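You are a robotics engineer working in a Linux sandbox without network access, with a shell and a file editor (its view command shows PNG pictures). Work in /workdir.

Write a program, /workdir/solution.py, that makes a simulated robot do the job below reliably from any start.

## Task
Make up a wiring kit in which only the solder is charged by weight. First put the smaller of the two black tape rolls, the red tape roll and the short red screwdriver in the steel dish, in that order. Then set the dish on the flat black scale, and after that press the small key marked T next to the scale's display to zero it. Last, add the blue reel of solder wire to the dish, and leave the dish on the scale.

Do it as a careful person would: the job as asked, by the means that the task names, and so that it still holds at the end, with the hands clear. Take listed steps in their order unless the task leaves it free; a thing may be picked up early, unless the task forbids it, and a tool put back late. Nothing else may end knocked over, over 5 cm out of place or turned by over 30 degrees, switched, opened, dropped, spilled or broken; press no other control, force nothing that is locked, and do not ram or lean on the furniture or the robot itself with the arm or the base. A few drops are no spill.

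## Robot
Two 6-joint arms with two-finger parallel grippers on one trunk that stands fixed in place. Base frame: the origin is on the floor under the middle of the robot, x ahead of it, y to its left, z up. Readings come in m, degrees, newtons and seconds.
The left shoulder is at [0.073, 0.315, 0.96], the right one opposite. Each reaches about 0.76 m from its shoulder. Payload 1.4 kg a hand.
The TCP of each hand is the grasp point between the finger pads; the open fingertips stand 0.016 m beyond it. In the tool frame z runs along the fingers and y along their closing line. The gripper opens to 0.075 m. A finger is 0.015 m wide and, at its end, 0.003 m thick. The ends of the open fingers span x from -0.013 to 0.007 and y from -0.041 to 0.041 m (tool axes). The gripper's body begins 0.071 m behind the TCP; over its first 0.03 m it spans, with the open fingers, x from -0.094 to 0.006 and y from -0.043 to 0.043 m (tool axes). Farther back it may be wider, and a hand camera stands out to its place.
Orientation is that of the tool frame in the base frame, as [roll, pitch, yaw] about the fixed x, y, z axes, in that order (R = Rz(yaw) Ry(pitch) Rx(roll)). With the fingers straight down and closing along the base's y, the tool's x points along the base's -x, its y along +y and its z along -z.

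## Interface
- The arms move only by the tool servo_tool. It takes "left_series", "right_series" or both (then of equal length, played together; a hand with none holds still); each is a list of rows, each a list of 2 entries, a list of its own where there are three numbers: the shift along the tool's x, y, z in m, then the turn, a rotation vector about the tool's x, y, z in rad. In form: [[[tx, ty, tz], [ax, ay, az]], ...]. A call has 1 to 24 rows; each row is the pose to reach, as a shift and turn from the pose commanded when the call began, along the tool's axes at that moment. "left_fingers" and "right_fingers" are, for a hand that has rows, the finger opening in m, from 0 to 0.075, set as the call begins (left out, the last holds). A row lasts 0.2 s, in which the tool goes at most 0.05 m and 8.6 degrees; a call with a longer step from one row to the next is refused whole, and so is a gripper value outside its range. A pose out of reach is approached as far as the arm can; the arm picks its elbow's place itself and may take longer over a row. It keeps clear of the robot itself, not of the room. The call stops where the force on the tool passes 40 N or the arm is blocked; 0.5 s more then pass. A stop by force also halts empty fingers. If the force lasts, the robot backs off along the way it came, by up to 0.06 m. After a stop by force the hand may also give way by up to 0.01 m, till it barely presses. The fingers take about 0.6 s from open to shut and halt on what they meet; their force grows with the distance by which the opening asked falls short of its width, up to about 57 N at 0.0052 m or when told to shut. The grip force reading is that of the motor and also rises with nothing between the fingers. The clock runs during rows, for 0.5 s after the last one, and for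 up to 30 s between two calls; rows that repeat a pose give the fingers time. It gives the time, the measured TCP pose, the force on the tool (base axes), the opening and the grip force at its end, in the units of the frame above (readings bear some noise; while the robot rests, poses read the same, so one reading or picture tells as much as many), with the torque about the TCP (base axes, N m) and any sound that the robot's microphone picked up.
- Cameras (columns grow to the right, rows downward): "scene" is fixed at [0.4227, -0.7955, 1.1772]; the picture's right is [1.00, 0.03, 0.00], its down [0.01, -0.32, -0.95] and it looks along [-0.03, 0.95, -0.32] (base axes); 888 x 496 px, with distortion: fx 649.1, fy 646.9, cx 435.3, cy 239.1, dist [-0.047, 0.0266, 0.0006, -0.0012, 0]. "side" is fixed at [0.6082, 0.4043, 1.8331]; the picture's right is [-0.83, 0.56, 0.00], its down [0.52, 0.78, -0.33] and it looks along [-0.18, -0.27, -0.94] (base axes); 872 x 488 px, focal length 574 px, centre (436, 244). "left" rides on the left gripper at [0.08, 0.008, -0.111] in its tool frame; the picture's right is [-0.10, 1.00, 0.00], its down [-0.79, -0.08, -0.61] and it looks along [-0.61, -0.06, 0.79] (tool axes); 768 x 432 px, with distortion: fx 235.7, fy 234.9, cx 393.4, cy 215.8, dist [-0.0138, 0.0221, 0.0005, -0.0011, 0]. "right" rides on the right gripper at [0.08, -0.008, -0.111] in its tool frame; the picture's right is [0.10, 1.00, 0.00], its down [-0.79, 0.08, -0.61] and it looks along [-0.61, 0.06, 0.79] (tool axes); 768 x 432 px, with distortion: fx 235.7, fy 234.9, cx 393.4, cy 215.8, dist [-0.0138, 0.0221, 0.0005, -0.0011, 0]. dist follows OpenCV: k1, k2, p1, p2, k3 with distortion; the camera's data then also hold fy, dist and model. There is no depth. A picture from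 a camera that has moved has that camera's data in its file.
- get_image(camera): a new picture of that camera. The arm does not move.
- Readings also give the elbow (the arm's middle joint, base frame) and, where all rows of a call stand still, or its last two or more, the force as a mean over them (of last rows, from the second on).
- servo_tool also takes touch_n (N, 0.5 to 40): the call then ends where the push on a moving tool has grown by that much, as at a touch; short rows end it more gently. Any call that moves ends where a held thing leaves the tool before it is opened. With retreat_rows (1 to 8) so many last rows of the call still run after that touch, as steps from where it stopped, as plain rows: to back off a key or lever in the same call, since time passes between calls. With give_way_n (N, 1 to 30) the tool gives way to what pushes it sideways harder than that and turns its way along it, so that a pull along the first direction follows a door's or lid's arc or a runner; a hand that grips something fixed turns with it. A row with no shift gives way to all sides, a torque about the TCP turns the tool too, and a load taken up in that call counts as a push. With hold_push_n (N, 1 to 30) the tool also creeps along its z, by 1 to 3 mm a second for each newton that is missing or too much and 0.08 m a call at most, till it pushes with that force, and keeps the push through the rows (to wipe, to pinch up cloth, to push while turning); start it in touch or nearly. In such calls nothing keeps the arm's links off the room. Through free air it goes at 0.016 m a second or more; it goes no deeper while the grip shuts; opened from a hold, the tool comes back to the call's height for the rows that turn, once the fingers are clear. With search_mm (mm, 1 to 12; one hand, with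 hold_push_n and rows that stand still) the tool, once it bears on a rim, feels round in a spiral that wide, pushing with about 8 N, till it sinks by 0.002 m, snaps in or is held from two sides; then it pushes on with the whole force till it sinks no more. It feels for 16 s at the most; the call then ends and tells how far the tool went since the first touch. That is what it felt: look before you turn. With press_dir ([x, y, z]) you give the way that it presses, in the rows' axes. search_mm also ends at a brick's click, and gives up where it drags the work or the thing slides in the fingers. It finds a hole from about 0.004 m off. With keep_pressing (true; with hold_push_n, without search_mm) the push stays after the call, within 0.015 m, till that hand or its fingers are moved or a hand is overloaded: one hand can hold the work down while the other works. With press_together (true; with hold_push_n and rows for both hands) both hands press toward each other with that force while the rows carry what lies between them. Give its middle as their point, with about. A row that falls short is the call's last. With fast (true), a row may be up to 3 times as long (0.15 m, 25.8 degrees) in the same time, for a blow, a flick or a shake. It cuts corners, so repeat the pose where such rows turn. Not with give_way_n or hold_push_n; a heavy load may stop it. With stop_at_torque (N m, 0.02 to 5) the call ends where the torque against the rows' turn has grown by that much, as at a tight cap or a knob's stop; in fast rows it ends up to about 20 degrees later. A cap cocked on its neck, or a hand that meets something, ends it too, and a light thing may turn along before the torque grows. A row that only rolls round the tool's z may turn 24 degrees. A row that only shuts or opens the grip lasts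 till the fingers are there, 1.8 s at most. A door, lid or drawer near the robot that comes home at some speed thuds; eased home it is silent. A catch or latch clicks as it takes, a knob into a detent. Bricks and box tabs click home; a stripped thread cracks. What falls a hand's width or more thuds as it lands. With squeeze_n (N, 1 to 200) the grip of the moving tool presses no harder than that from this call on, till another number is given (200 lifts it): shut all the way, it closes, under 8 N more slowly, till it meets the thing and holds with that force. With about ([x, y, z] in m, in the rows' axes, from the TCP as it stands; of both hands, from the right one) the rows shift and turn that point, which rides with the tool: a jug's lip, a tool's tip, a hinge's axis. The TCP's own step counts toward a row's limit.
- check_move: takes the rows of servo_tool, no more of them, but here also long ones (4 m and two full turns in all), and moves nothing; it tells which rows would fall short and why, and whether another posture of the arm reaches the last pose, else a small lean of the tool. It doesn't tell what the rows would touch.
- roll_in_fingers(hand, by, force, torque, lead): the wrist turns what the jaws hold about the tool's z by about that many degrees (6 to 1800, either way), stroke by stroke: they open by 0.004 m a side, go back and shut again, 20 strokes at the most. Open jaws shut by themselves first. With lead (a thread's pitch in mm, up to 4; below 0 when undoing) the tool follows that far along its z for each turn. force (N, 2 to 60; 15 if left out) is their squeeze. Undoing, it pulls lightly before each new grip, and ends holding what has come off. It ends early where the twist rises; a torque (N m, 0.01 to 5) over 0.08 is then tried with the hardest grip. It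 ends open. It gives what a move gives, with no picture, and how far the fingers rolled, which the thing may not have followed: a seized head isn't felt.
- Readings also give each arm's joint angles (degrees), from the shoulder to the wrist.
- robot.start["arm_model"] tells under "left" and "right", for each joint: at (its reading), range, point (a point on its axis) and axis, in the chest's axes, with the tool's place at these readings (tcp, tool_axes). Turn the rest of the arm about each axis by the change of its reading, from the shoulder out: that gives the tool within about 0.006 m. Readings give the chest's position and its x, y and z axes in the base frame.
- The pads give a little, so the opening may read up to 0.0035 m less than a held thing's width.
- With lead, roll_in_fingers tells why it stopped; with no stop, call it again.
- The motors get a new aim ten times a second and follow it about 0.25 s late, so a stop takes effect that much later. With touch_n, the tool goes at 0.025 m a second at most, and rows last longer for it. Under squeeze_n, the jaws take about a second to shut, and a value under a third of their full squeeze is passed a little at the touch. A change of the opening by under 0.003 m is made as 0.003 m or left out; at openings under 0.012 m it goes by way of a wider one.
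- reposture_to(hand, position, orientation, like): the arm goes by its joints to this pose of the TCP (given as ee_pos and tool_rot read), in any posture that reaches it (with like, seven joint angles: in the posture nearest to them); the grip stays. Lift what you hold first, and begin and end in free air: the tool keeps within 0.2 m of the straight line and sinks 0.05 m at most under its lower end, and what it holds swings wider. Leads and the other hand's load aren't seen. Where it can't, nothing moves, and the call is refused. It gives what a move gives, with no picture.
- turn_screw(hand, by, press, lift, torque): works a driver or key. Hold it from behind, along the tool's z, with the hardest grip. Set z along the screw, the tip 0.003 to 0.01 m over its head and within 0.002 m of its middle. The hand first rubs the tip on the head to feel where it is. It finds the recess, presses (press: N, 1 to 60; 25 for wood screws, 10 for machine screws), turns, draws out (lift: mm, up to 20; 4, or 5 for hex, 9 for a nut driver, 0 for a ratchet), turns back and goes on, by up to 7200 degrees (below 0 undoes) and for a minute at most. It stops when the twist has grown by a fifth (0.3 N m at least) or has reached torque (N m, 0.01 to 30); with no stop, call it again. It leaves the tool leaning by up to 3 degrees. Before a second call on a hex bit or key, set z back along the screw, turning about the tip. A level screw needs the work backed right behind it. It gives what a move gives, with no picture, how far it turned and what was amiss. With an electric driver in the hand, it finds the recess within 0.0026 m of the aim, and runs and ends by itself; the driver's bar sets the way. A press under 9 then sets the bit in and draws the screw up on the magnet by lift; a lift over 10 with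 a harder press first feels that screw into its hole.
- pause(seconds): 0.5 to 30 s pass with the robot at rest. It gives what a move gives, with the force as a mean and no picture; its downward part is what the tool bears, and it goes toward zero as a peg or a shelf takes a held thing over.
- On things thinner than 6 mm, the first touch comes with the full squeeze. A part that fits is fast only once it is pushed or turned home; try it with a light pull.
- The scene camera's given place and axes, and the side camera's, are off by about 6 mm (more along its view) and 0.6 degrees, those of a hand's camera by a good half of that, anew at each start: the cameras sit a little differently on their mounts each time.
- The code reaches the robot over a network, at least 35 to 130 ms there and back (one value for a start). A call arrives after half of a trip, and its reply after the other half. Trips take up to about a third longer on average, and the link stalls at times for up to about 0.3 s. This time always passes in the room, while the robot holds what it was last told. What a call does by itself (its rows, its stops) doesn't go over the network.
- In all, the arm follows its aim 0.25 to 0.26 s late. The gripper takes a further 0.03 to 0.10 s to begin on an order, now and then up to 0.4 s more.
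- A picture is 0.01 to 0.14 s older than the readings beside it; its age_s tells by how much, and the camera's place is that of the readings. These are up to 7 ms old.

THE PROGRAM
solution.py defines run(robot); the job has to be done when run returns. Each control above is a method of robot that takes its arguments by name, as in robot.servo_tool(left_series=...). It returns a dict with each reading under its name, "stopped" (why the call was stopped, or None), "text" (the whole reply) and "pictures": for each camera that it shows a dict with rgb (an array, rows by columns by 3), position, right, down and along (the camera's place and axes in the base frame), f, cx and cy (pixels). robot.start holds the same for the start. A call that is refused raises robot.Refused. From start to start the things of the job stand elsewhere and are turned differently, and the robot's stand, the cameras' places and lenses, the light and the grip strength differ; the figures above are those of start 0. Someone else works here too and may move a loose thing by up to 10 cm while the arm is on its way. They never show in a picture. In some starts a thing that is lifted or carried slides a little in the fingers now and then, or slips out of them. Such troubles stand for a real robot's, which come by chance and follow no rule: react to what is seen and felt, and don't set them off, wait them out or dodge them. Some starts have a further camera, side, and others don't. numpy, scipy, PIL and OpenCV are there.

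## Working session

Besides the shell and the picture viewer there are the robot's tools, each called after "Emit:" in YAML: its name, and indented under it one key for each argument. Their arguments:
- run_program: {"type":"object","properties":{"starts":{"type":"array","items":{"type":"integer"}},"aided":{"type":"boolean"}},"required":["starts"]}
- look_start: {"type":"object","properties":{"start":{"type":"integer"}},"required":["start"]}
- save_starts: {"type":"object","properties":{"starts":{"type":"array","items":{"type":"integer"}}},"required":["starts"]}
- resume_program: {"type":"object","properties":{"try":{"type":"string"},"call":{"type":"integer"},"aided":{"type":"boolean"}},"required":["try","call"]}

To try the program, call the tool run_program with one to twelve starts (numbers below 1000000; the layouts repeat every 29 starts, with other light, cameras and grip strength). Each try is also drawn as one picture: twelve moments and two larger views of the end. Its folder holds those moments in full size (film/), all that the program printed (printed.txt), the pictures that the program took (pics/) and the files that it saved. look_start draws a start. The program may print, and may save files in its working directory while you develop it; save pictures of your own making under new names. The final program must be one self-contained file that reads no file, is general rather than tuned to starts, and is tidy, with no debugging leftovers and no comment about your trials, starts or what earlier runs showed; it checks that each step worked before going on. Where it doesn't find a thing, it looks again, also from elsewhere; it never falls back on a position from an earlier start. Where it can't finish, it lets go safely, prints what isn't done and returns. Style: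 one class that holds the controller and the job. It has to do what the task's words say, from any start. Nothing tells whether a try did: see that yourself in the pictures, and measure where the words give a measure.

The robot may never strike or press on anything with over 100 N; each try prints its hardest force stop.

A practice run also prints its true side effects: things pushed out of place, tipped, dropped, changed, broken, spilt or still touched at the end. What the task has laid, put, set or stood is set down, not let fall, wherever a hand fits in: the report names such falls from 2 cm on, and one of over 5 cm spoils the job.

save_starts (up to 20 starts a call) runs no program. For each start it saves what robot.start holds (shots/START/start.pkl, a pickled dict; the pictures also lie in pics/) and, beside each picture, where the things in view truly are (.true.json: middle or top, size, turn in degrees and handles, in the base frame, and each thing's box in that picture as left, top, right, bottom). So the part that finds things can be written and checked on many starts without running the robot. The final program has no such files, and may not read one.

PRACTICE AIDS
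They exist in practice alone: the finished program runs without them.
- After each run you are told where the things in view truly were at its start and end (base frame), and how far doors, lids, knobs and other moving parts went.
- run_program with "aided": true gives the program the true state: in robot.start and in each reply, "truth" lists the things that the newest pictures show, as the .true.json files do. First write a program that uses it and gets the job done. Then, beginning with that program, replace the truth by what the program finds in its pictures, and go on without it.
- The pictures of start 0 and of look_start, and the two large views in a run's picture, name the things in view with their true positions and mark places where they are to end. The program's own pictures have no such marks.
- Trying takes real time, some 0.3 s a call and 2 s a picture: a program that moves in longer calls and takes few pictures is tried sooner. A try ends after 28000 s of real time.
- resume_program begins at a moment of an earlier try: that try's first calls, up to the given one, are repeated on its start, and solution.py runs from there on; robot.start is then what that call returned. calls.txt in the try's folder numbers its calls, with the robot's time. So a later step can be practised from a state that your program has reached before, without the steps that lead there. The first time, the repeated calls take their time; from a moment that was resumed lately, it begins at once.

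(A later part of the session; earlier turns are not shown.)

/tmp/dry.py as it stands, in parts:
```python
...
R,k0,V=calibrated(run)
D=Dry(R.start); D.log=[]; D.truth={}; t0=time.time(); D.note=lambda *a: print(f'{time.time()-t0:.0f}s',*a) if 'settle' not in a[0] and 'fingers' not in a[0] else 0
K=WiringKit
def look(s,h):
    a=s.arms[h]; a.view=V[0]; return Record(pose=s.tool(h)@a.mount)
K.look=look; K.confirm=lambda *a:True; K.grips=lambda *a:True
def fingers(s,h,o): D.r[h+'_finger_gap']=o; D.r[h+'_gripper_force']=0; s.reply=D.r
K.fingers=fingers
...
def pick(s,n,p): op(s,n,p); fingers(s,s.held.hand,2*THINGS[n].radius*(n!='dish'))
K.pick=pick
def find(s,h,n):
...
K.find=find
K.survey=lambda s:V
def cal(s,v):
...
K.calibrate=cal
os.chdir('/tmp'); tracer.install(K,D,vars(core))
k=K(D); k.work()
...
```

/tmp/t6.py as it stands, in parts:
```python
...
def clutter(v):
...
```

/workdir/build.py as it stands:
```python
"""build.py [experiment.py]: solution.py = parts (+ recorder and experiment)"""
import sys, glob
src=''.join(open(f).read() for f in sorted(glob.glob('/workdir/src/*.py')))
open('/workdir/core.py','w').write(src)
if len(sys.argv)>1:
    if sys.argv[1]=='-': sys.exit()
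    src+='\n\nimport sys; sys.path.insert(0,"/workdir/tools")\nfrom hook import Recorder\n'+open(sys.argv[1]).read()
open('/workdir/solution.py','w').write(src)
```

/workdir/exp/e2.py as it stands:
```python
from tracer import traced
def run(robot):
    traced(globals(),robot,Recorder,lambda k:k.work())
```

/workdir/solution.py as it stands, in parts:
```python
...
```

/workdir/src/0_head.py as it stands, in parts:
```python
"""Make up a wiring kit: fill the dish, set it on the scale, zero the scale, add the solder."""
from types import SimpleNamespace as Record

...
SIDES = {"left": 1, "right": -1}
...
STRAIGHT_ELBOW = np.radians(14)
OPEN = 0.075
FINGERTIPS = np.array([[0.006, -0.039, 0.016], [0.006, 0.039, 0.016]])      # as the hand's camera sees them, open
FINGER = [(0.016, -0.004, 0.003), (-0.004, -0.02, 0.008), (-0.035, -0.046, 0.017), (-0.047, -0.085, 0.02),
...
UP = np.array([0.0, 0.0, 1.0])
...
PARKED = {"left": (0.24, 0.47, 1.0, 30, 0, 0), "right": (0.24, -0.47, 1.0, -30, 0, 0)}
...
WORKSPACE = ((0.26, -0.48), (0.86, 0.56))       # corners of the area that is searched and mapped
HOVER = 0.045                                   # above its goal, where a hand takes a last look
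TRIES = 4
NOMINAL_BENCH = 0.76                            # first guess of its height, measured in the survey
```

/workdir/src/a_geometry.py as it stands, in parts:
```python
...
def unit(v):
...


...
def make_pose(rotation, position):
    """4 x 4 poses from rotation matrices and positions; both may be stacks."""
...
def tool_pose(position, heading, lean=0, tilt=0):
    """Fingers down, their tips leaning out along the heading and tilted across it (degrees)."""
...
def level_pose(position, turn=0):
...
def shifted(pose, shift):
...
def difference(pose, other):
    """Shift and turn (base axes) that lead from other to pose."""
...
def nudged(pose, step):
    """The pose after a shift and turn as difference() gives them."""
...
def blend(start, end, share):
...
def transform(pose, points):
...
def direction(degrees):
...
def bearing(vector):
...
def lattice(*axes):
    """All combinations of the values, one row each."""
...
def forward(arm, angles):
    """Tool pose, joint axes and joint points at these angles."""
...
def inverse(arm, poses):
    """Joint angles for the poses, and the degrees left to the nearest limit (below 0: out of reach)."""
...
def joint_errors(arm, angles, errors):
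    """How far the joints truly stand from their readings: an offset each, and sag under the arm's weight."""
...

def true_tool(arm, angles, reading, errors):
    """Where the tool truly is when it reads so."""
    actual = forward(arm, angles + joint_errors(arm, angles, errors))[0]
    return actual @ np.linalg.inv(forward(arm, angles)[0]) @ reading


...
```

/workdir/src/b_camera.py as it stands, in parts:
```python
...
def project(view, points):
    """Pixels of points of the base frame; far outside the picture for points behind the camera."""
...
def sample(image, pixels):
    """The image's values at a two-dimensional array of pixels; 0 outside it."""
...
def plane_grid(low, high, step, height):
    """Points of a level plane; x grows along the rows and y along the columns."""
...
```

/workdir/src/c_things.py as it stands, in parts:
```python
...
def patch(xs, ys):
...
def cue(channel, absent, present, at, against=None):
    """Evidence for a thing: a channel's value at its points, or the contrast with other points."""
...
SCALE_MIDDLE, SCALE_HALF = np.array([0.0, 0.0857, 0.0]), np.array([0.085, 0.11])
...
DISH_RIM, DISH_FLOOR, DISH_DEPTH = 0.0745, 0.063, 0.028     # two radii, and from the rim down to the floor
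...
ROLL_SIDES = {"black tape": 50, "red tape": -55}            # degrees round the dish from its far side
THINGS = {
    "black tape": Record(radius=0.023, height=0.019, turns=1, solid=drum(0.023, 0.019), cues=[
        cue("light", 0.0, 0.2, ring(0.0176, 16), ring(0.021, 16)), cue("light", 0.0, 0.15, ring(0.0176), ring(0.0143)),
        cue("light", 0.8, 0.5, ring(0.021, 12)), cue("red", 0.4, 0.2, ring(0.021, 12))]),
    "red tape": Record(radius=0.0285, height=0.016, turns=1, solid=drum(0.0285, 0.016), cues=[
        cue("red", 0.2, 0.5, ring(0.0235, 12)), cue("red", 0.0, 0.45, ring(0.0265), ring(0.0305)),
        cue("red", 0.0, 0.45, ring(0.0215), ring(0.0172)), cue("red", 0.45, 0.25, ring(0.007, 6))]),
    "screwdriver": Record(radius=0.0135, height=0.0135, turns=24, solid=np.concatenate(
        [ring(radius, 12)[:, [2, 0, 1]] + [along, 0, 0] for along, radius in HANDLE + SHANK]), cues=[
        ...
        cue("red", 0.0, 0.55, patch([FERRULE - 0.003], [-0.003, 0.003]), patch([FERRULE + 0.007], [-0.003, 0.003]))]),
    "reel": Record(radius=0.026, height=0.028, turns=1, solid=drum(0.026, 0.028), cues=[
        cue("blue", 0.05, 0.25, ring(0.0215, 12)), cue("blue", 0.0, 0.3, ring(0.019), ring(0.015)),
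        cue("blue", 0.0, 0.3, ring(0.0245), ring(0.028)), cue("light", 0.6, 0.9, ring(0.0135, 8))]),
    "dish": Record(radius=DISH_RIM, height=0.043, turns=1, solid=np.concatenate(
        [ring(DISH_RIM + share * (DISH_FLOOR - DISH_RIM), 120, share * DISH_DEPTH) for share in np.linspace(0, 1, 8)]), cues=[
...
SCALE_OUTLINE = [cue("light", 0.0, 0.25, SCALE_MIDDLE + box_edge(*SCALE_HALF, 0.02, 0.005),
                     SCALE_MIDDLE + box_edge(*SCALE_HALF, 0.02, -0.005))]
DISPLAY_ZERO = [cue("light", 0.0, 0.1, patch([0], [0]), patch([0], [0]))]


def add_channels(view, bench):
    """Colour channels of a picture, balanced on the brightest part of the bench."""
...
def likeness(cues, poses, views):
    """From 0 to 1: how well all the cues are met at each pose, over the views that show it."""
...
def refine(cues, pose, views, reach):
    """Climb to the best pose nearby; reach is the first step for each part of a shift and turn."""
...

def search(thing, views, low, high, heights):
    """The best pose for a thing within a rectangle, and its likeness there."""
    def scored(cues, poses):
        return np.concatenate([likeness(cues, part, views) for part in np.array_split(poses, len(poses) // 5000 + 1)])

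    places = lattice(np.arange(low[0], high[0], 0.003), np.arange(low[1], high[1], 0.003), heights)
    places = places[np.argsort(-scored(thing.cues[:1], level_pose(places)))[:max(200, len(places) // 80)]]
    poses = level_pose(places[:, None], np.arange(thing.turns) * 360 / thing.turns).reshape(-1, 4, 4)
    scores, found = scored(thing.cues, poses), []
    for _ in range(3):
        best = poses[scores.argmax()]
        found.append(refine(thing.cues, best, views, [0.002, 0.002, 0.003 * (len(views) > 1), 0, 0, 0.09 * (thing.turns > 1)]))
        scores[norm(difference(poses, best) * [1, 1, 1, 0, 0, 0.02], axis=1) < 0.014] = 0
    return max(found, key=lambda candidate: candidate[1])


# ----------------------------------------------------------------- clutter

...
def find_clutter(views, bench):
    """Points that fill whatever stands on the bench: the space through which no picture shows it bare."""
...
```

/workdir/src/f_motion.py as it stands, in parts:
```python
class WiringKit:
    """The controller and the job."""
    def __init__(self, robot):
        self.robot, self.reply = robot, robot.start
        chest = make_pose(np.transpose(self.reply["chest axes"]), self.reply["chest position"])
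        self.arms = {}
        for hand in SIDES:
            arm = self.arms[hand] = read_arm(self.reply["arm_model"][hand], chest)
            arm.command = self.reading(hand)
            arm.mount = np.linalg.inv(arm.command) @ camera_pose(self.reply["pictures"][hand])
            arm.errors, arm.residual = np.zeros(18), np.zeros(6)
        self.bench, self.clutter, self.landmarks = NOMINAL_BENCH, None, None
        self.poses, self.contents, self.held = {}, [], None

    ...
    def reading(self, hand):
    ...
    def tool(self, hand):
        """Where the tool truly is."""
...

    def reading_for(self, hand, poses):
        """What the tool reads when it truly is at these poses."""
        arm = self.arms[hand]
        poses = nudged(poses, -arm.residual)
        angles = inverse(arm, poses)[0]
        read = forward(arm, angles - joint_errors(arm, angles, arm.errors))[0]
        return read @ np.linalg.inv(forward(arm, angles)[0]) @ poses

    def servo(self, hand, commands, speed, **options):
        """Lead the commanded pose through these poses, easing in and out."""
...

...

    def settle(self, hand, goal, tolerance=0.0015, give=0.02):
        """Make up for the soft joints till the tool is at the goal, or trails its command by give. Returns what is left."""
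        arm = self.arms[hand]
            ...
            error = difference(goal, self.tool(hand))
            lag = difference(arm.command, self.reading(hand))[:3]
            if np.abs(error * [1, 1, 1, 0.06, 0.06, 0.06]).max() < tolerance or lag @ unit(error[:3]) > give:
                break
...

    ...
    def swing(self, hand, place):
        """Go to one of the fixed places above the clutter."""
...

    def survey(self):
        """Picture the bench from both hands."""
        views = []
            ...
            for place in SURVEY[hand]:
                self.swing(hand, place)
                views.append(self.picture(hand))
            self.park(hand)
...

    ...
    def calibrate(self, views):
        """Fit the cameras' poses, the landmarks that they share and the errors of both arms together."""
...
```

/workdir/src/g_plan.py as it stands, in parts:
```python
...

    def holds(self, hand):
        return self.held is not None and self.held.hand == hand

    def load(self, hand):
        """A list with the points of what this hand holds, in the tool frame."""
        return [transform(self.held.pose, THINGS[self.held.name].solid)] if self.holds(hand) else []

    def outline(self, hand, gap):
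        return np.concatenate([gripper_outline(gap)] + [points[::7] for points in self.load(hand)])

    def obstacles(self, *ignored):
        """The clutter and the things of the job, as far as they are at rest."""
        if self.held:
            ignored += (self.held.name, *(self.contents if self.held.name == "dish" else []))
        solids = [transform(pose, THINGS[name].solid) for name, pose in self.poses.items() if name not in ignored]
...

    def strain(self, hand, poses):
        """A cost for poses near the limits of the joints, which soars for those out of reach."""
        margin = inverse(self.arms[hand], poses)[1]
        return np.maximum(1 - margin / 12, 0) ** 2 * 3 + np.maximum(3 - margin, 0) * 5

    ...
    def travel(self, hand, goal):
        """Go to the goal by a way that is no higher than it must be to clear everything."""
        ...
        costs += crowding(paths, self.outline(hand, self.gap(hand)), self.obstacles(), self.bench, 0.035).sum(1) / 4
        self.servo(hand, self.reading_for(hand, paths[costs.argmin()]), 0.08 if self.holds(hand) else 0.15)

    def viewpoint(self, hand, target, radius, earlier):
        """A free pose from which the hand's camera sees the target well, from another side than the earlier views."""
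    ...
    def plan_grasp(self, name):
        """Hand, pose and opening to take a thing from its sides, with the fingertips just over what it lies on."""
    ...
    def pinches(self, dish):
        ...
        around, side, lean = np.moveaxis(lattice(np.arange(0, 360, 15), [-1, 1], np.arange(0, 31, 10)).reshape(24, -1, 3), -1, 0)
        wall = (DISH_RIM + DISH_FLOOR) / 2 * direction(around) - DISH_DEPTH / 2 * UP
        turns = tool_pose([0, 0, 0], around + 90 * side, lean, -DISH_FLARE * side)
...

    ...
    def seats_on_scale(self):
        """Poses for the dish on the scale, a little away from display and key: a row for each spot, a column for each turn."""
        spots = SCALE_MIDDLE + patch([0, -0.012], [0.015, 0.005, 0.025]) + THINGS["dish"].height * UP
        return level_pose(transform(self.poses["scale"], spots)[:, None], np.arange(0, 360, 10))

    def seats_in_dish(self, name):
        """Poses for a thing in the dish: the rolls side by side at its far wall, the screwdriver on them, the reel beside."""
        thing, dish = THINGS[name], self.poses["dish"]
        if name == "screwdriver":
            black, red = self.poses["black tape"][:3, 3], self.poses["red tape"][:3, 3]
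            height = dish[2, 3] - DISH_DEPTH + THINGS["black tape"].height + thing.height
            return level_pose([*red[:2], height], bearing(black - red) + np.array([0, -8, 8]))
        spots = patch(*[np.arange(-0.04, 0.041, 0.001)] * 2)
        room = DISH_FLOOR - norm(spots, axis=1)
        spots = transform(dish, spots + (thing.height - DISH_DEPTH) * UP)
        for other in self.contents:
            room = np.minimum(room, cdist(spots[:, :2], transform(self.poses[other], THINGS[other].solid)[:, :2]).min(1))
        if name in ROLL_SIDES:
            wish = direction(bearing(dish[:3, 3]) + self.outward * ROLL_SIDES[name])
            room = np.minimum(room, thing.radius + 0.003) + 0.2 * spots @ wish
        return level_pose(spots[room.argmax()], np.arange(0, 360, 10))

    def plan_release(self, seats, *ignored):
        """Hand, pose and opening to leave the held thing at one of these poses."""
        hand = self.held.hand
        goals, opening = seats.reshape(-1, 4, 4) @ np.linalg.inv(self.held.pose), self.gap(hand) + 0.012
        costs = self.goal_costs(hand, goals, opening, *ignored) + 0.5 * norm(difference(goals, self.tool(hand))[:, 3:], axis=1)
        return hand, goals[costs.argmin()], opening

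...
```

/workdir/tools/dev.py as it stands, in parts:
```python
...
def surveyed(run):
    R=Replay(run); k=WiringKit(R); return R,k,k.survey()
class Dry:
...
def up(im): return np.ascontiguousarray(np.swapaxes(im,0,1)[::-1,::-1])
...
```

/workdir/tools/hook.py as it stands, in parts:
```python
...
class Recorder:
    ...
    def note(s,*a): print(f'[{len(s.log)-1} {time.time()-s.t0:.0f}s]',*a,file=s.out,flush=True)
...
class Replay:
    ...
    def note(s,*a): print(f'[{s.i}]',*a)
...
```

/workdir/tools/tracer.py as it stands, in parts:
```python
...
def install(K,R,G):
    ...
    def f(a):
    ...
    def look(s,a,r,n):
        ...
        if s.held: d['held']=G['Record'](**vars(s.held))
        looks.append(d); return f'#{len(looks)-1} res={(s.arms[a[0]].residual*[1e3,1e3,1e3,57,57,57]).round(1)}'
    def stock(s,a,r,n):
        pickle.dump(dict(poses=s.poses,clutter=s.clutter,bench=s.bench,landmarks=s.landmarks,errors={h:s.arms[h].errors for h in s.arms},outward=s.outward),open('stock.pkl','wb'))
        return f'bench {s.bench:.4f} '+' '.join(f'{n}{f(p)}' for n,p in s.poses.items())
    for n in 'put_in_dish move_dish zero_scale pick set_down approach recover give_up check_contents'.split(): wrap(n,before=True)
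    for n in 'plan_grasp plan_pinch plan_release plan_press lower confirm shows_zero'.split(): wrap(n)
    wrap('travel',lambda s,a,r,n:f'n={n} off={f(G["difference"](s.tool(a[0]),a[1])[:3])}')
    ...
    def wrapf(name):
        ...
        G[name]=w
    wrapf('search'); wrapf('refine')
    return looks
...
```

```bash
cd /workdir; python3 - <<'E'
import re
def sub(f,a,b,n=1):
    s=open(f).read(); assert s.count(a)>=1,(f,a); open(f,'w').write(s.replace(a,b) if n==0 else s.replace(a,b,n))
H,A,B,C,F,G=['src/'+x for x in '0_head.py a_geometry.py b_camera.py c_things.py f_motion.py g_plan.py'.split()]
sub(H,'from types import','from functools import partial\nfrom types import')
sub(H,'OPEN = 0.075\n','STIFFNESS = np.array([80, 80, 80, 10, 10, 10])  # of the joints, in N m per radian\nOPEN = 0.075\n')
sub(H,'TRIES = 4\n','TRIES = 4\nMISHAPS = 10                                    # so many, and the job is given up\n')
sub(A,'def true_tool(','''def load_sag(arm, angles, load):
    """How far the joints give under a load that rides with the tool."""
    pose, axes, points = forward(arm, angles)
    levers = (pose @ load.pose)[..., None, :3, 3] - points
    return -load.weight * np.cross(axes, levers)[..., 2] / STIFFNESS


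def true_tool(''')
# things
sub(C,'Record(radius=0.023, height=0.019, turns=1,','Record(radius=0.023, height=0.019, weight=0.2, turns=1,')
sub(C,'Record(radius=0.0285, height=0.016, turns=1,','Record(radius=0.0285, height=0.016, weight=0.2, turns=1,')
sub(C,'Record(radius=0.0135, height=0.0135, turns=24,','Record(radius=0.0135, height=0.0135, weight=0.4, turns=24,')
sub(C,'Record(radius=0.026, height=0.028, turns=1,','Record(radius=0.026, height=0.028, weight=1.1, turns=1,')
sub(C,'Record(radius=DISH_RIM, height=0.043, turns=1,','Record(radius=DISH_RIM, height=0.043, weight=3.9, turns=1,')
sub(C,'DISPLAY_ZERO = [cue("light", 0.0, 0.1, patch([0], [0]), patch([0], [0]))]\n','KIT = ["black tape", "red tape", "screwdriver"]\n')
s=open(C).read(); i=s.index('def search('); j=s.index('# ----------------------------------------------------------------- clutter')
s=s[:i]+'''def region(low, high, heights):
    """The places to try in a search of a rectangle."""
    return lattice(np.arange(low[0], high[0], 0.003), np.arange(low[1], high[1], 0.003), heights)


def search(thing, views, places, z_reach=0.0):
    """The best pose for a thing at or near these places, and its likeness there."""
    def scored(cues, poses):
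        return np.concatenate([likeness(cues, part, views) for part in np.array_split(poses, len(poses) // 5000 + 1)])

    places = places[np.argsort(-scored(thing.cues[:1], level_pose(places)))[:max(300, len(places) // 80)]]
    poses = level_pose(places[:, None], np.arange(thing.turns) * 360 / thing.turns).reshape(-1, 4, 4)
    scores, found = scored(thing.cues, poses), []
    for _ in range(3):
        best = poses[scores.argmax()]
        found.append(refine(thing.cues, best, views, [0.002, 0.002, z_reach, 0, 0, 0.09 * (thing.turns > 1)]))
        scores[norm(difference(poses, best) * [1, 1, 1, 0, 0, 0.02], axis=1) < 0.014] = 0
    return max(found, key=lambda candidate: candidate[1])


def shows_zero(scale, views):
    """Whether the writing on the display is as narrow as "0 g", in the view that shows the display best."""
    fits = [refine(THINGS["scale"].cues, scale, [view], [0.002, 0.002, 0, 0, 0, 0.03]) for view in views]
    best = np.argmax([score for _, score in fits])
    face = plane_grid((-0.026, -0.008), (0.026, 0.008), 0.0005, 0)
    light = sample(views[best].channels["light"], project(views[best], transform(fits[best][0], face)))
    inked = (light < (np.percentile(light, 2) + np.percentile(light, 75)) / 2).mean(0) > 0.1
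    return np.abs(face[0, inked, 0]).max(initial=0) < 0.019


'''+s[j:]
open(C,'w').write(s)
# motion
s=open(F).read(); i=s.index('    def reading_for('); j=s.index('    def servo(')
s=s[:i]+'''    def holds(self, hand):
        return self.held is not None and self.held.hand == hand

    def command_for(self, hand, poses):
        """What the arm must be told so that the tool, with what it holds, truly comes to these poses."""
        arm = self.arms[hand]
        poses = nudged(poses, -arm.residual)
        angles = inverse(arm, poses)[0]
        errors = joint_errors(arm, angles, arm.errors) + (load_sag(arm, angles, self.held) if self.holds(hand) else 0)
        return forward(arm, angles - errors)[0] @ np.linalg.inv(forward(arm, angles)[0]) @ poses

'''+s[j:]
s=s.replace('reading_for','command_for')
s=s.replace('self.poses, self.contents, self.held = {}, [], None','self.poses, self.held, self.zeroed = {}, None, False\n        self.outward, self.active = None, None')
s=s.replace('''        arm = self.arms[hand]
        corners =''','''        arm, self.active = self.arms[hand], hand
        corners =''')
s=s.replace('''    def settle(self, hand, goal, tolerance=0.0015, give=0.02):
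        """Make up for the soft joints till the tool is at the goal, or trails its command by give. Returns what is left."""''','''    def settle(self, hand, goal, tolerance=0.0015):
        """Make up for the soft joints till the tool is at the goal or bears lightly on something. Returns the rest."""''')
s=s.replace('''difference(arm.command, self.reading(hand))[:3]
            if np.abs(error * [1, 1, 1, 0.06, 0.06, 0.06]).max() < tolerance or lag @ unit(error[:3]) > give:''','''difference(arm.command, self.command_for(hand, self.tool(hand)))[:3]
            if np.abs(error * [1, 1, 1, 0.06, 0.06, 0.06]).max() < tolerance or lag @ unit(error[:3]) > 0.02:''')
s=s.replace('''    def survey(self):
        """Picture the bench from both hands."""''','''    def survey(self, variant):
        """Picture the bench from both hands; each variant does so from other places."""''')
s=s.replace('self.swing(hand, place)\n                views','self.swing(hand, place + variant * np.array([-0.025, 0, 0, 15, 0, 0]))\n                views')
open(F,'w').write(s)
sub(G,'''    def holds(self, hand):
        return self.held is not None and self.held.hand == hand

''','''    def contents(self):
        """The things that lie in the dish."""
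        loose = [name for name in KIT + ["reel"] if not self.held or self.held.name != name]
        return [name for name in loose if norm((self.poses[name] - self.poses["dish"])[:2, 3]) < DISH_RIM - 0.01]

    def dish_on_scale(self):
        middle = (np.linalg.inv(self.poses["scale"]) @ self.poses["dish"])[:3, 3] - SCALE_MIDDLE
        return (np.abs(middle[:2]) < 0.035).all()

''')
sub(G,'*(self.contents if','*(self.contents() if')
sub(G,'for other in self.contents:','for other in self.contents():')
sub(G,'reading_for','command_for')
sub(G,'''        """A cost for poses near the limits of the joints, which soars for those out of reach."""
        margin = inverse(self.arms[hand], poses)[1]
        return np.maximum(1 - margin / 12, 0) ** 2 * 3 + np.maximum(3 - margin, 0) * 5''','''        """A cost for poses near the joints' limits or with the elbow nearly straight; it soars out of reach."""
        angles, margin = inverse(self.arms[hand], poses)
        stretch = np.maximum(50 - np.degrees(angles[..., 2]), 0) / 10
        return stretch ** 2 + np.maximum(1 - margin / 12, 0) ** 2 * 3 + np.maximum(3 - margin, 0) * 5''')
sub(G,'(DISH_RIM + DISH_FLOOR) / 2 * direction(around)','((DISH_RIM + DISH_FLOOR) / 2 - 0.003) * direction(around)')
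sub(G,'''        return level_pose(transform(self.poses["scale"], spots)[:, None], np.arange(0, 360, 10))''','''        seats = level_pose(transform(self.poses["scale"], spots)[:, None], np.arange(0, 360, 10))
        return seats @ make_pose(self.poses["dish"][:3, :3], [0, 0, 0])''')
s=open(G).read(); i=s.index('        if name == "screwdriver":\n            black'); j=s.index('    def plan_release(')
s=s[:i]+'''        black, red = self.poses["black tape"][:3, 3], self.poses["red tape"][:3, 3]
        if name == "screwdriver":
            turns = bearing(black - red) + np.array([0, -8, 8])
            return np.r_[level_pose(red + 0.009 * UP, turns), level_pose(black + 0.009 * UP, turns + 180)]
        spots = patch(*[np.arange(-0.04, 0.041, 0.001)] * 2)
        room = DISH_FLOOR - norm(spots, axis=1)
        spots = transform(dish, spots + (thing.height - DISH_DEPTH) * UP)
        for other in self.contents():
            solid = transform(self.poses[other], THINGS[other].solid)
            room = np.minimum(room, cdist(spots[:, :2], solid[:, :2]).min(1))
        if name in ROLL_SIDES:
            wish = direction(bearing(dish[:3, 3]) + self.outward * ROLL_SIDES[name])
            room = np.minimum(room, thing.radius + 0.003) + 0.2 * spots @ wish
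        elif room.max() < thing.radius - 0.004 and norm(self.poses["screwdriver"][:3, 3] - red) > 0.025:
            return level_pose(red + thing.height * UP, np.arange(0, 360, 10))
        return level_pose(spots[room.argmax()], np.arange(0, 360, 10))

'''+s[j:]
open(G,'w').write(s)
E
cat > src/h_job.py <<'E'
    # --------------------------------------------------------------- finding

    def take_stock(self):
        """Survey the bench, find the things of the job and map the rest."""
        views = []
        for variant in range(3):
            views = sorted(views + self.survey(variant), key=lambda view: view.hand)
            self.calibrate(views)
            for view in views:
                add_channels(view, self.bench)
            found = {name: search(thing, views, region(*WORKSPACE, self.levels(name)[:2]), 0.003)
                     for name, thing in THINGS.items()}
            missing = [name for name, (_, score) in found.items() if score < 0.45]
            if not missing:
                break
        else:
            raise RuntimeError("nowhere to be seen: " + ", ".join(missing))
        self.poses = {name: pose for name, (pose, _) in found.items()}
        self.poses["dish"] = refine(THINGS["dish"].cues, self.poses["dish"], views, [0.001] * 3 + [0.02, 0.02, 0])[0]
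        self.bench = np.median([pose[2, 3] - THINGS[name].height for name, pose in self.poses.items()])
        self.outward = np.sign(self.poses["scale"][1, 3] - self.poses["dish"][1, 3])
        self.clutter = find_clutter(views, self.bench)
        for name, pose in self.poses.items():
            distance = KDTree(transform(pose, THINGS[name].solid)[:, :2]).query(self.clutter[:, :2])[0]
            self.clutter = self.clutter[(distance > 0.007) | (self.clutter[:, 2] > pose[2, 3] + 0.04)]

    def levels(self, name):
        """Heights at which a thing's origin may be: on the bench, or on one or two flat things."""
        return self.bench + THINGS[name].height + np.array([0, 0.016, 0.033])

    def note_pose(self, name, pose):
        """Remember where a thing is; what lies in the dish goes with it."""
        motion = pose @ np.linalg.inv(self.poses[name])
        for each in [name] + (self.contents() if name == "dish" else []):
            self.poses[each] = motion @ self.poses[each]

    def confirm(self, name, view):
        """Whether this view shows the thing where it is thought to be; small shifts are taken over."""
        cues = SCALE_OUTLINE if name == "scale" and self.held else THINGS[name].cues
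        pose, score = refine(cues, self.poses[name], [view], [0.002, 0.002, 0, 0, 0, 0])
        needed = 0.36 if name == "screwdriver" else 0.5         # the hand sees the screwdriver end on
        if score < needed or norm(pose[:3, 3] - self.poses[name][:3, 3]) > 0.006:
            return False
        self.note_pose(name, blend(self.poses[name], pose, 0.7))
        return True

    def find(self, hand, name):
        """Look for a thing around its last known place from several sides, ever wider. Returns the views."""
        thing, before = THINGS[name], self.poses[name]
        views, middle, levels = [], before[:3, 3], self.levels(name)
        levels = np.r_[before[2, 3], levels[np.abs(levels - before[2, 3]) > 0.006]]
        for count in range(5):
            self.travel(hand, self.viewpoint(hand, middle, thing.radius, views))
            views.append(self.look(hand))
            reach = 0.13 + 0.04 * count
            pose, score = search(thing, views, region(before[:2, 3] - reach, before[:2, 3] + reach, levels))
            if score > 0.55:
                if count:
                    self.note_pose(name, pose if thing.turns > 1 else make_pose(before[:3, :3], pose[:3, 3]))
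                    return views
                middle = pose[:3, 3]
        raise RuntimeError(f"the {name} is not to be seen")

    def inspect_dish(self, hand, expected):
        """Find the dish and its contents anew; expected things that do not show in it are looked for around it."""
        views = self.find(hand, "dish")
        dish, unseen = self.poses["dish"], []
        for name in self.contents():
            thing = THINGS[name]
            places = region([-DISH_FLOOR] * 2, [DISH_FLOOR] * 2, thing.height - DISH_DEPTH + np.array([0, 0.014]))
            places = places[norm(places[:, :2], axis=1) < DISH_FLOOR - thing.radius + 0.004]
            pose, score = search(thing, views, transform(dish, places))
            if score > 0.5:
                self.poses[name] = pose
            elif name in expected:
                unseen.append(name)
        for name in unseen:
            self.find(hand, name)

    # -------------------------------------------------------------- handling

    def approach(self, name, plan):
        """Hover over the planned goal at a thing, make sure the thing is still there, and plan anew if it is not."""
        trusted = False
        for _ in range(TRIES):
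            hand, goal, opening = plan()
            before = self.poses[name]
            for other in SIDES:
                if other != hand:
                    self.withdraw(other)
            self.travel(hand, shifted(goal, HOVER * UP))
            if not self.held:
                self.fingers(hand, opening)
            self.settle(hand, shifted(goal, HOVER * UP), 0.003)
            if self.confirm(name, self.look(hand)) or trusted:
                return hand, self.poses[name] @ np.linalg.inv(before) @ goal, opening
            self.find(hand, name)
            trusted = norm(self.poses[name][:3, 3] - before[:3, 3]) < 0.006
        raise RuntimeError(f"the {name} does not stay in its place")

    def withdraw(self, hand):
        parked = tool_pose(PARKED[hand][:3], *PARKED[hand][3:])
        if norm(self.tool(hand)[:3, 3] - parked[:3, 3]) > 0.05:
            self.travel(hand, parked)

    def lower(self, hand, goal):
        """Come down on the goal in short steps. Returns how far above it the tool was held up."""
        for height in (0.028, 0.012):
            self.settle(hand, shifted(goal, height * UP), 0.002)
        return -self.settle(hand, goal)[2]

    def rise(self, hand):
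        """Take up the weight of what the hand holds, then go straight up."""
        way = shifted(self.tool(hand), np.outer([0, HOVER + 0.005], UP))
        self.servo(hand, self.command_for(hand, way), 0.04)

    def pick(self, name, plan):
        hand, goal, opening = self.approach(name, plan)
        if self.lower(hand, goal) > 0.007:
            raise RuntimeError(f"the fingers meet something on the way to the {name}")
        width = 0.005 if name == "dish" else 2 * THINGS[name].radius
        for gap in (width + 0.003, width - 0.001, 0):
            self.fingers(hand, gap)
        if not max(width - 0.008, 0.0015) < self.gap(hand) < width + 0.004:
            self.fingers(hand, opening)
            raise RuntimeError(f"the fingers missed the {name}")
        grip = np.linalg.inv(self.tool(hand)) @ self.poses[name]
        grip[1, 3] *= name == "dish"
        self.held = Record(name=name, hand=hand, pose=grip, weight=THINGS[name].weight)
        self.rise(hand)
        self.check_grip()

    def check_grip(self):
        if self.gap(self.held.hand) < 0.0015:
            raise RuntimeError(f"the {self.held.name} has slipped out")

    def set_down(self, hand, goal, opening):
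        """Lower the held thing till it rests, let it take its own weight and leave it."""
        self.check_grip()
        if self.lower(hand, shifted(goal, -0.002 * UP)) > 0.03:
            raise RuntimeError(f"the {self.held.name} meets something on its way down")
        self.note_pose(self.held.name, goal @ self.held.pose)
        self.held = None
        self.servo(hand, [self.command_for(hand, self.tool(hand))], 0.03, **{hand + "_fingers": 0.0})
        self.fingers(hand, opening)
        self.rise(hand)
        self.fingers(hand, OPEN)

    def recover(self):
        """After a mishap: get the hand clear, and find again what it has lost."""
        hand, lost = self.active, None
        if self.held and self.gap(hand) < 0.0015:
            lost = self.held.name
            below = (self.tool(hand) @ self.held.pose)[:3, 3] - self.poses[lost][:3, 3]
            self.note_pose(lost, shifted(self.poses[lost], below * [1, 1, 0]))
            self.held = None
        if not self.held and self.gap(hand) > 0.0015:
            self.fingers(hand, self.gap(hand) + 0.01)
        if self.tool(hand)[2, 3] < self.bench + 0.1:
            self.rise(hand)
        if lost:
            self.fingers(hand, OPEN)
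            if lost == "dish":
                self.inspect_dish(hand, KIT)
            else:
                self.find(hand, lost)

    # --------------------------------------------------------------- the job

    def put_in_dish(self, name):
        if not self.held:
            self.pick(name, lambda: self.plan_grasp(name))
        hand, goal, opening = self.approach("dish", lambda: self.plan_release(self.seats_in_dish(name)))
        self.set_down(hand, goal, opening)
        self.inspect_dish(hand, [name])
        if name not in self.contents():
            raise RuntimeError(f"the {name} did not stay in the dish")

    def move_dish(self):
        self.zeroed = False
        if not self.held:
            self.pick("dish", self.plan_pinch)
        hand, goal, _ = self.approach("scale", lambda: self.plan_release(self.seats_on_scale(), "scale"))
        self.set_down(hand, goal, 0.024)
        self.inspect_dish(hand, KIT)
        if not self.dish_on_scale():
            raise RuntimeError("the dish does not stand on the scale")

    def zero_scale(self):
        hand, goal, _ = self.approach("scale", self.plan_press)
        self.lower(hand, shifted(goal, 0.004 * UP))
        self.settle(hand, shifted(goal, -0.008 * UP))
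        self.rise(hand)
        self.fingers(hand, OPEN)
        views = self.find(hand, "scale")
        self.zeroed = shows_zero(self.poses["scale"], views)
        if not self.zeroed:
            raise RuntimeError("the display does not show zero")

    def undone(self):
        """The steps that are still to do, in their order."""
        inside = self.contents() if self.poses else []
        steps = {f"put the {name} in the dish": partial(self.put_in_dish, name) for name in KIT if name not in inside}
        if not (self.poses and self.dish_on_scale()):
            steps["set the dish on the scale"] = self.move_dish
        if not self.zeroed:
            steps["zero the scale"] = self.zero_scale
        if "reel" not in inside:
            steps["add the solder reel to the dish"] = partial(self.put_in_dish, "reel")
        return steps

    def attempt(self, action):
        """Whether an action ran through; if not, say why."""
        try:
            action()
        except (RuntimeError, self.robot.Refused) as mishap:
            print("Mishap:", mishap)
            return False
        return True

    def put_back(self):
        """Set the held thing down where it was taken."""
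        hand, goal, opening = self.plan_release(self.poses[self.held.name])
        self.travel(hand, shifted(goal, HOVER * UP))
        self.set_down(hand, goal, opening)

    def work(self):
        if self.attempt(self.take_stock):
            mishaps = 0
            while self.undone() and mishaps < MISHAPS:
                if not self.attempt(next(iter(self.undone().values()))):
                    mishaps += 1
                    self.attempt(self.recover)
            if self.held:
                self.attempt(self.put_back)
            for hand in SIDES:
                self.attempt(partial(self.withdraw, hand))
        print("Not done: " + "; ".join(self.undone()) if self.undone() else "The wiring kit is made up.")


def run(robot):
    WiringKit(robot).work()
E
python3 - <<'E'
def sub(f,a,b):
    s=open(f).read(); assert a in s,(f,a); open(f,'w').write(s.replace(a,b))
sub('/workdir/tools/dev.py','k.survey()','k.survey(0)')
sub('/workdir/tools/tracer.py',"recover give_up check_contents","recover put_back inspect_dish")
sub('/workdir/tools/tracer.py',"lower confirm shows_zero'","lower confirm'")
sub('/workdir/tools/tracer.py',"def stock(s,a,r,n):","def stock(s,a,r,n):\n        for n,p in s.poses.items(): R.note('  ',n,f(p))")
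sub('/workdir/tools/tracer.py',"""f'bench {s.bench:.4f} '+' '.join(f'{n}{f(p)}' for n,p in s.poses.items())""","f'bench {s.bench:.4f}'")
sub('/workdir/tools/tracer.py',"""f'#{len(looks)-1} res=""","""f'#{len(looks)-1} s{r.support} q3={np.degrees(r.angles[2]):.0f} res=""")
sub('/workdir/tools/tracer.py',"    wrapf('search'); wrapf('refine')","    wrapf('search'); wrapf('refine'); G['print']=lambda *a:(print(*a),R.note('PRINT',*a))")
sub('/tmp/dry.py',"K.survey=lambda s:V","K.survey=lambda s,v:V; K.inspect_dish=lambda s,h,e:s.find(h,'dish'); core.shows_zero=lambda *a:True")
sub('/tmp/dry.py',"def fingers(s,h,o): D.r[h+'_finger_gap']=o;","def fingers(s,h,o): D.r[h+'_finger_gap']=o or D.r[h+'_finger_gap'];")
sub('/tmp/dry.py',"K.pick=pick","")
E
python3 build.py - && python3 /tmp/dry.py runs/009_start19 2>&1 | grep -v 'look\|>' | cut -c1-150 | head -40;  python3 /tmp/dry.py runs/009_start3 2>&1 | grep  'plan\|REACH\|PRINT\|Err' | cut -c1-150
```

```text
11s  search black tape [0.5300,0.3193,0.7896 y0 t0,0] 0.81 views 19
17s  search red tape [0.5389,0.3063,0.7704 y0 t0,0] 0.57 views 19
30s  search screwdriver [0.6888,0.3148,0.7675 y10 t0,0] 0.78 views 19
34s  search reel [0.4190,0.0376,0.7829 y0 t0,0] 0.86 views 19
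39s  search dish [0.4103,0.3349,0.7994 y0 t0,0] 0.75 views 19
52s  search scale [0.4796,-0.2458,0.7747 y-11 t0,0] 0.85 views 19
53s  refine dish [0.4102,0.3338,0.7989 y-0 t0,-2] 0.81 shift [-0.1 -1.1 -0.5]
58s    black tape [0.5300,0.3193,0.7896 y0 t0,0]
58s    red tape [0.5389,0.3063,0.7704 y0 t0,0]
58s    screwdriver [0.6888,0.3148,0.7675 y10 t0,0]
58s    reel [0.4190,0.0376,0.7829 y0 t0,0]
58s    dish [0.4102,0.3338,0.7989 y-0 t0,-2]
58s    scale [0.4796,-0.2458,0.7747 y-11 t0,0]
Traceback (most recent call last):
  File "/workdir/core.py", line 1123, in work
    if not self.attempt(next(iter(self.undone().values()))):
           ~~~~~~~~~~~~^^^^^^^^^^^^^^^^^^^^^^^^^^^^^^^^^^^^
  File "/workdir/core.py", line 1107, in attempt
    action()
    ~~~~~~^^
  File "/workdir/tools/tracer.py", line 24, in w
    try: r=g(s,*a,**k)
           ~^^^^^^^^^^
  File "/workdir/core.py", line 1064, in put_in_dish
    self.pick(name, lambda: self.plan_grasp(name))
    ~~~~~~~~~^^^^^^^^^^^^^^^^^^^^^^^^^^^^^^^^^^^^^
  File "/workdir/tools/tracer.py", line 24, in w
    try: r=g(s,*a,**k)
           ~^^^^^^^^^^
  File "/workdir/core.py", line 1010, in pick
    hand, goal, opening = self.approach(name, plan)
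                          ~~~~~~~~~~~~~^^^^^^^^^^^^
  File "/workdir/tools/tracer.py", line 24, in w
    try: r=g(s,*a,**k)
           ~^^^^^^^^^^
  File "/workdir/core.py", line 987, in approach
  File "/workdir/tools/tracer.py", line 28, in w
53s    plan_grasp black tape -> left (0.4843,0.2165,0.7920 h-60 lean8 tilt-0) 0.0660 
    self.pick(name, lambda: self.plan_grasp(name))
    hand, goal, opening = self.approach(name, plan)
AttributeError: 'types.SimpleNamespace' object has no attribute 'support'
```

```bash
cd /workdir; python3 - <<'E'
def sub(f,a,b):
    s=open(f).read(); assert a in s,(f,a); open(f,'w').write(s.replace(a,b))
J='src/h_job.py'
sub(J,''', 0.03, **{hand + "_fingers": 0.0})''',', 0.03)')
sub(J,'''    def pick(self, name, plan):
''','''    def pick(self, name, plan):
        """Take a thing and lift it, unless it is in the hand already."""
        if self.held:
            if self.held.name == name:
                return
            self.put_back()
''')
sub(J,'''        if not self.held:
            self.pick(name, lambda''','''        self.pick(name, lambda''')
sub(J,'''        if not self.held:
            self.pick("dish"''','''        self.pick("dish"''')
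sub('/tmp/dry.py',"return Record(pose=s.tool(h)@a.mount)","return Record(pose=s.tool(h)@a.mount,support=0,angles=s.angles(h))")
sub('/tmp/dry.py',"os.chdir('/tmp')","""F=os.path.abspath(run+'/found2.pkl'); memo=pickle.load(open(F,'rb')) if os.path.exists(F) else {}; osr=core.search
def srch(t,*a):
    n=[k for k in THINGS if THINGS[k] is t][0]
    if n not in memo: memo[n]=osr(t,*a); pickle.dump(memo,open(F,'wb'))
    return memo[n]
core.search=srch
os.chdir('/tmp')""")
E
python3 build.py -; for r in 19 3; do python3 /tmp/dry.py runs/009_start$r 2>&1 | grep  'plan\|REACH\|PRINT\|Err\|look' | sed 's/ \+/ /g; s/res=.*//; s/0\.\([0-9]\{3\}\)[0-9]/.\1/g'| cut -c1-150 | awk '/look/{printf " %s",$7; next}{printf "\n%s",$0}' > /tmp/o$r.txt & done; wait; cat /tmp/o19.txt /tmp/o3.txt
```

```text
59s plan_grasp black tape -> left (.527,.317,.791 h40 lean8 tilt0) .066  q3=62
60s plan_release <(36, 4, 4)> -> left (.443,.325,.791 h10 lean8 tilt-0) .057  q3=95 q3=120 q3=94
62s plan_grasp red tape -> left (.535,.311,.775 h-60 lean32 tilt0) .075  q3=82
63s plan_release <(36, 4, 4)> -> left (.406,.358,.793 h100 lean32 tilt0) .068  q3=105 q3=120 q3=94
65s plan_grasp screwdriver -> left (.685,.314,.774 h5 lean39 tilt0) .047  q3=47
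66s plan_release <(6, 4, 4)> -> left (.403,.367,.804 h-49 lean39 tilt-0) .038  q3=121 q3=121 q3=104
68s plan_pinch -> left (.341,.332,.793 h89 lean3 tilt20) .024  q3=144
69s plan_release <(6, 36, 4, 4)> scale -> left (.438,-.114,.812 h59 lean3 tilt20) .016  q3=62
69s PRINT Mishap: the dish meets something on its way down
69s plan_release <(6, 36, 4, 4)> scale -> left (.438,-.114,.812 h59 lean3 tilt20) .016  q3=62
70s PRINT Mishap: the dish meets something on its way down
70s plan_release <(6, 36, 4, 4)> scale -> left (.438,-.114,.812 h59 lean3 tilt20) .016  q3=62
70s PRINT Mishap: the dish meets something on its way down
70s plan_release <(6, 36, 4, 4)> scale -> left (.438,-.114,.812 h59 lean3 tilt20) .016  q3=62
71s PRINT Mishap: the dish meets something on its way down
71s plan_release <(6, 36, 4, 4)> scale -> left (.438,-.114,.812 h59 lean3 tilt20) .016  q3=62
71s PRINT Mishap: the dish meets something on its way down
72s plan_release <(6, 36, 4, 4)> scale -> left (.438,-.114,.812 h59 lean3 tilt20) .016  q3=62
72s PRINT Mishap: the dish meets something on its way down
72s plan_release <(6, 36, 4, 4)> scale -> left (.438,-.114,.812 h59 lean3 tilt20) .016  q3=62
73s PRINT Mishap: the dish meets something on its way down
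73s plan_release <(6, 36, 4, 4)> scale -> left (.438,-.114,.812 h59 lean3 tilt20) .016  q3=62
73s PRINT Mishap: the dish meets something on its way down
73s plan_release <(6, 36, 4, 4)> scale -> left (.438,-.114,.812 h59 lean3 tilt20) .016  q3=62
74s PRINT Mishap: the dish meets something on its way down
74s plan_release <(6, 36, 4, 4)> scale -> left (.438,-.114,.812 h59 lean3 tilt20) .016  q3=62
75s PRINT Mishap: the dish meets something on its way down
75s plan_release [.410,.333,.798 y-0 t0,-2] -> left (.341,.332,.793 h89 lean3 tilt20) .016 
75s PRINT Mishap: the dish meets something on its way down
76s PRINT Not done: set the dish on the scale; zero the scale; add the solder reel to the dish
65s plan_grasp black tape -> left (.484,.216,.792 h-60 lean8 tilt-0) .066  q3=78
66s plan_release <(36, 4, 4)> -> left (.398,.219,.792 h-20 lean8 tilt0) .057  q3=106 q3=94 q3=98
68s plan_grasp red tape -> left (.491,.204,.775 h-60 lean16 tilt0) .075  q3=85
69s plan_release <(36, 4, 4)> -> left (.367,.265,.794 h-90 lean16 tilt0) .068  q3=119 q3=107 q3=98
71s plan_grasp screwdriver -> left (.642,.206,.774 h13 lean30 tilt5) .047  q3=49
71s plan_release <(6, 4, 4)> -> left (.366,.263,.805 h-55 lean30 tilt5) .038  q3=126 q3=107 q3=98
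74s plan_pinch -> right (.301,.207,.793 h104 lean23 tilt18) .024  q3=67
74s plan_release <(6, 36, 4, 4)> scale -> right (.337,-.315,.808 h94 lean23 tilt18) .016  q3=141
75s PRINT Mishap: the dish meets something on its way down
75s plan_release <(6, 36, 4, 4)> scale -> right (.337,-.315,.808 h94 lean23 tilt18) .016  q3=141
76s PRINT Mishap: the dish meets something on its way down
76s plan_release <(6, 36, 4, 4)> scale -> right (.337,-.315,.808 h94 lean23 tilt18) .016  q3=141
76s PRINT Mishap: the dish meets something on its way down
77s plan_release <(6, 36, 4, 4)> scale -> right (.337,-.315,.808 h94 lean23 tilt18) .016  q3=141
77s PRINT Mishap: the dish meets something on its way down
77s plan_release <(6, 36, 4, 4)> scale -> right (.337,-.315,.808 h94 lean23 tilt18) .016  q3=141
78s PRINT Mishap: the dish meets something on its way down
78s plan_release <(6, 36, 4, 4)> scale -> right (.337,-.315,.808 h94 lean23 tilt18) .016  q3=141
79s PRINT Mishap: the dish meets something on its way down
79s plan_release <(6, 36, 4, 4)> scale -> right (.337,-.315,.808 h94 lean23 tilt18) .016  q3=141
80s PRINT Mishap: the dish meets something on its way down
80s plan_release <(6, 36, 4, 4)> scale -> right (.337,-.315,.808 h94 lean23 tilt18) .016  q3=141
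80s PRINT Mishap: the dish meets something on its way down
81s plan_release <(6, 36, 4, 4)> scale -> right (.337,-.315,.808 h94 lean23 tilt18) .016  q3=141
81s PRINT Mishap: the dish meets something on its way down
82s plan_release <(6, 36, 4, 4)> scale -> right (.337,-.315,.808 h94 lean23 tilt18) .016  q3=141
82s PRINT Mishap: the dish meets something on its way down
82s plan_release [.366,.229,.800 y-0 t1,-2] -> right (.301,.207,.793 h104 lean23 tilt18) .016 
83s PRINT Mishap: the dish meets something on its way down
83s PRINT Not done: set the dish on the scale; zero the scale; add the solder reel to the dish
```

```bash
cd /workdir; sed -i 's/^K=WiringKit/K=WiringKit; core.STIFFNESS=1e9/' /tmp/dry.py; cat > tools/dry.sh <<'E'
python3 /tmp/dry.py runs/$1 2>&1 | grep  'plan\|REACH\|PRINT\|Err\|look' | sed 's/ \+/ /g; s/res=.*//; s/0\.\([0-9]\{3\}\)[0-9]/.\1/g'| cut -c1-150 | awk '/look/{printf " %s",$7; next}{printf "\n%s",$0}'
E
cp /tmp/dry.py tools/dry.py; for r in 19 3; do bash tools/dry.sh 009_start$r > /tmp/o$r.txt & done; wait; tail -n 6 /tmp/o19.txt /tmp/o3.txt; python3 build.py exp/e2.py
```

```text
==> /tmp/o19.txt <==
17s plan_pinch -> left (.341,.332,.793 h89 lean3 tilt20) .024  q3=144
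18s plan_release <(6, 36, 4, 4)> scale -> left (.438,-.114,.812 h59 lean3 tilt20) .016  q3=63 q3=73 q3=66
21s plan_press -> right (.529,-.254,.793 h75 lean-0 tilt16) 0  q3=83 q3=100 q3=73
23s plan_grasp reel -> right (.417,.040,.775 h-60 lean8 tilt-0) .072  q3=55
23s plan_release <(36, 4, 4)> -> right (.468,-.164,.809 h20 lean8 tilt0) .063  q3=76 q3=72 q3=73
26s PRINT The wiring kit is made up.
==> /tmp/o3.txt <==
21s plan_pinch -> right (.301,.207,.793 h104 lean23 tilt18) .024  q3=67
22s plan_release <(6, 36, 4, 4)> scale -> right (.337,-.315,.808 h94 lean23 tilt18) .016  q3=142 q3=116 q3=90
24s plan_press -> right (.447,-.205,.791 h60 lean0 tilt-0) 0  q3=83 q3=49 q3=100
26s plan_grasp reel -> right (.352,-.078,.773 h-50 lean8 tilt-0) .072  q3=105
27s plan_release <(36, 4, 4)> -> right (.380,-.329,.806 h40 lean8 tilt-0) .063  q3=112 q3=116 q3=90
29s PRINT The wiring kit is made up.
```

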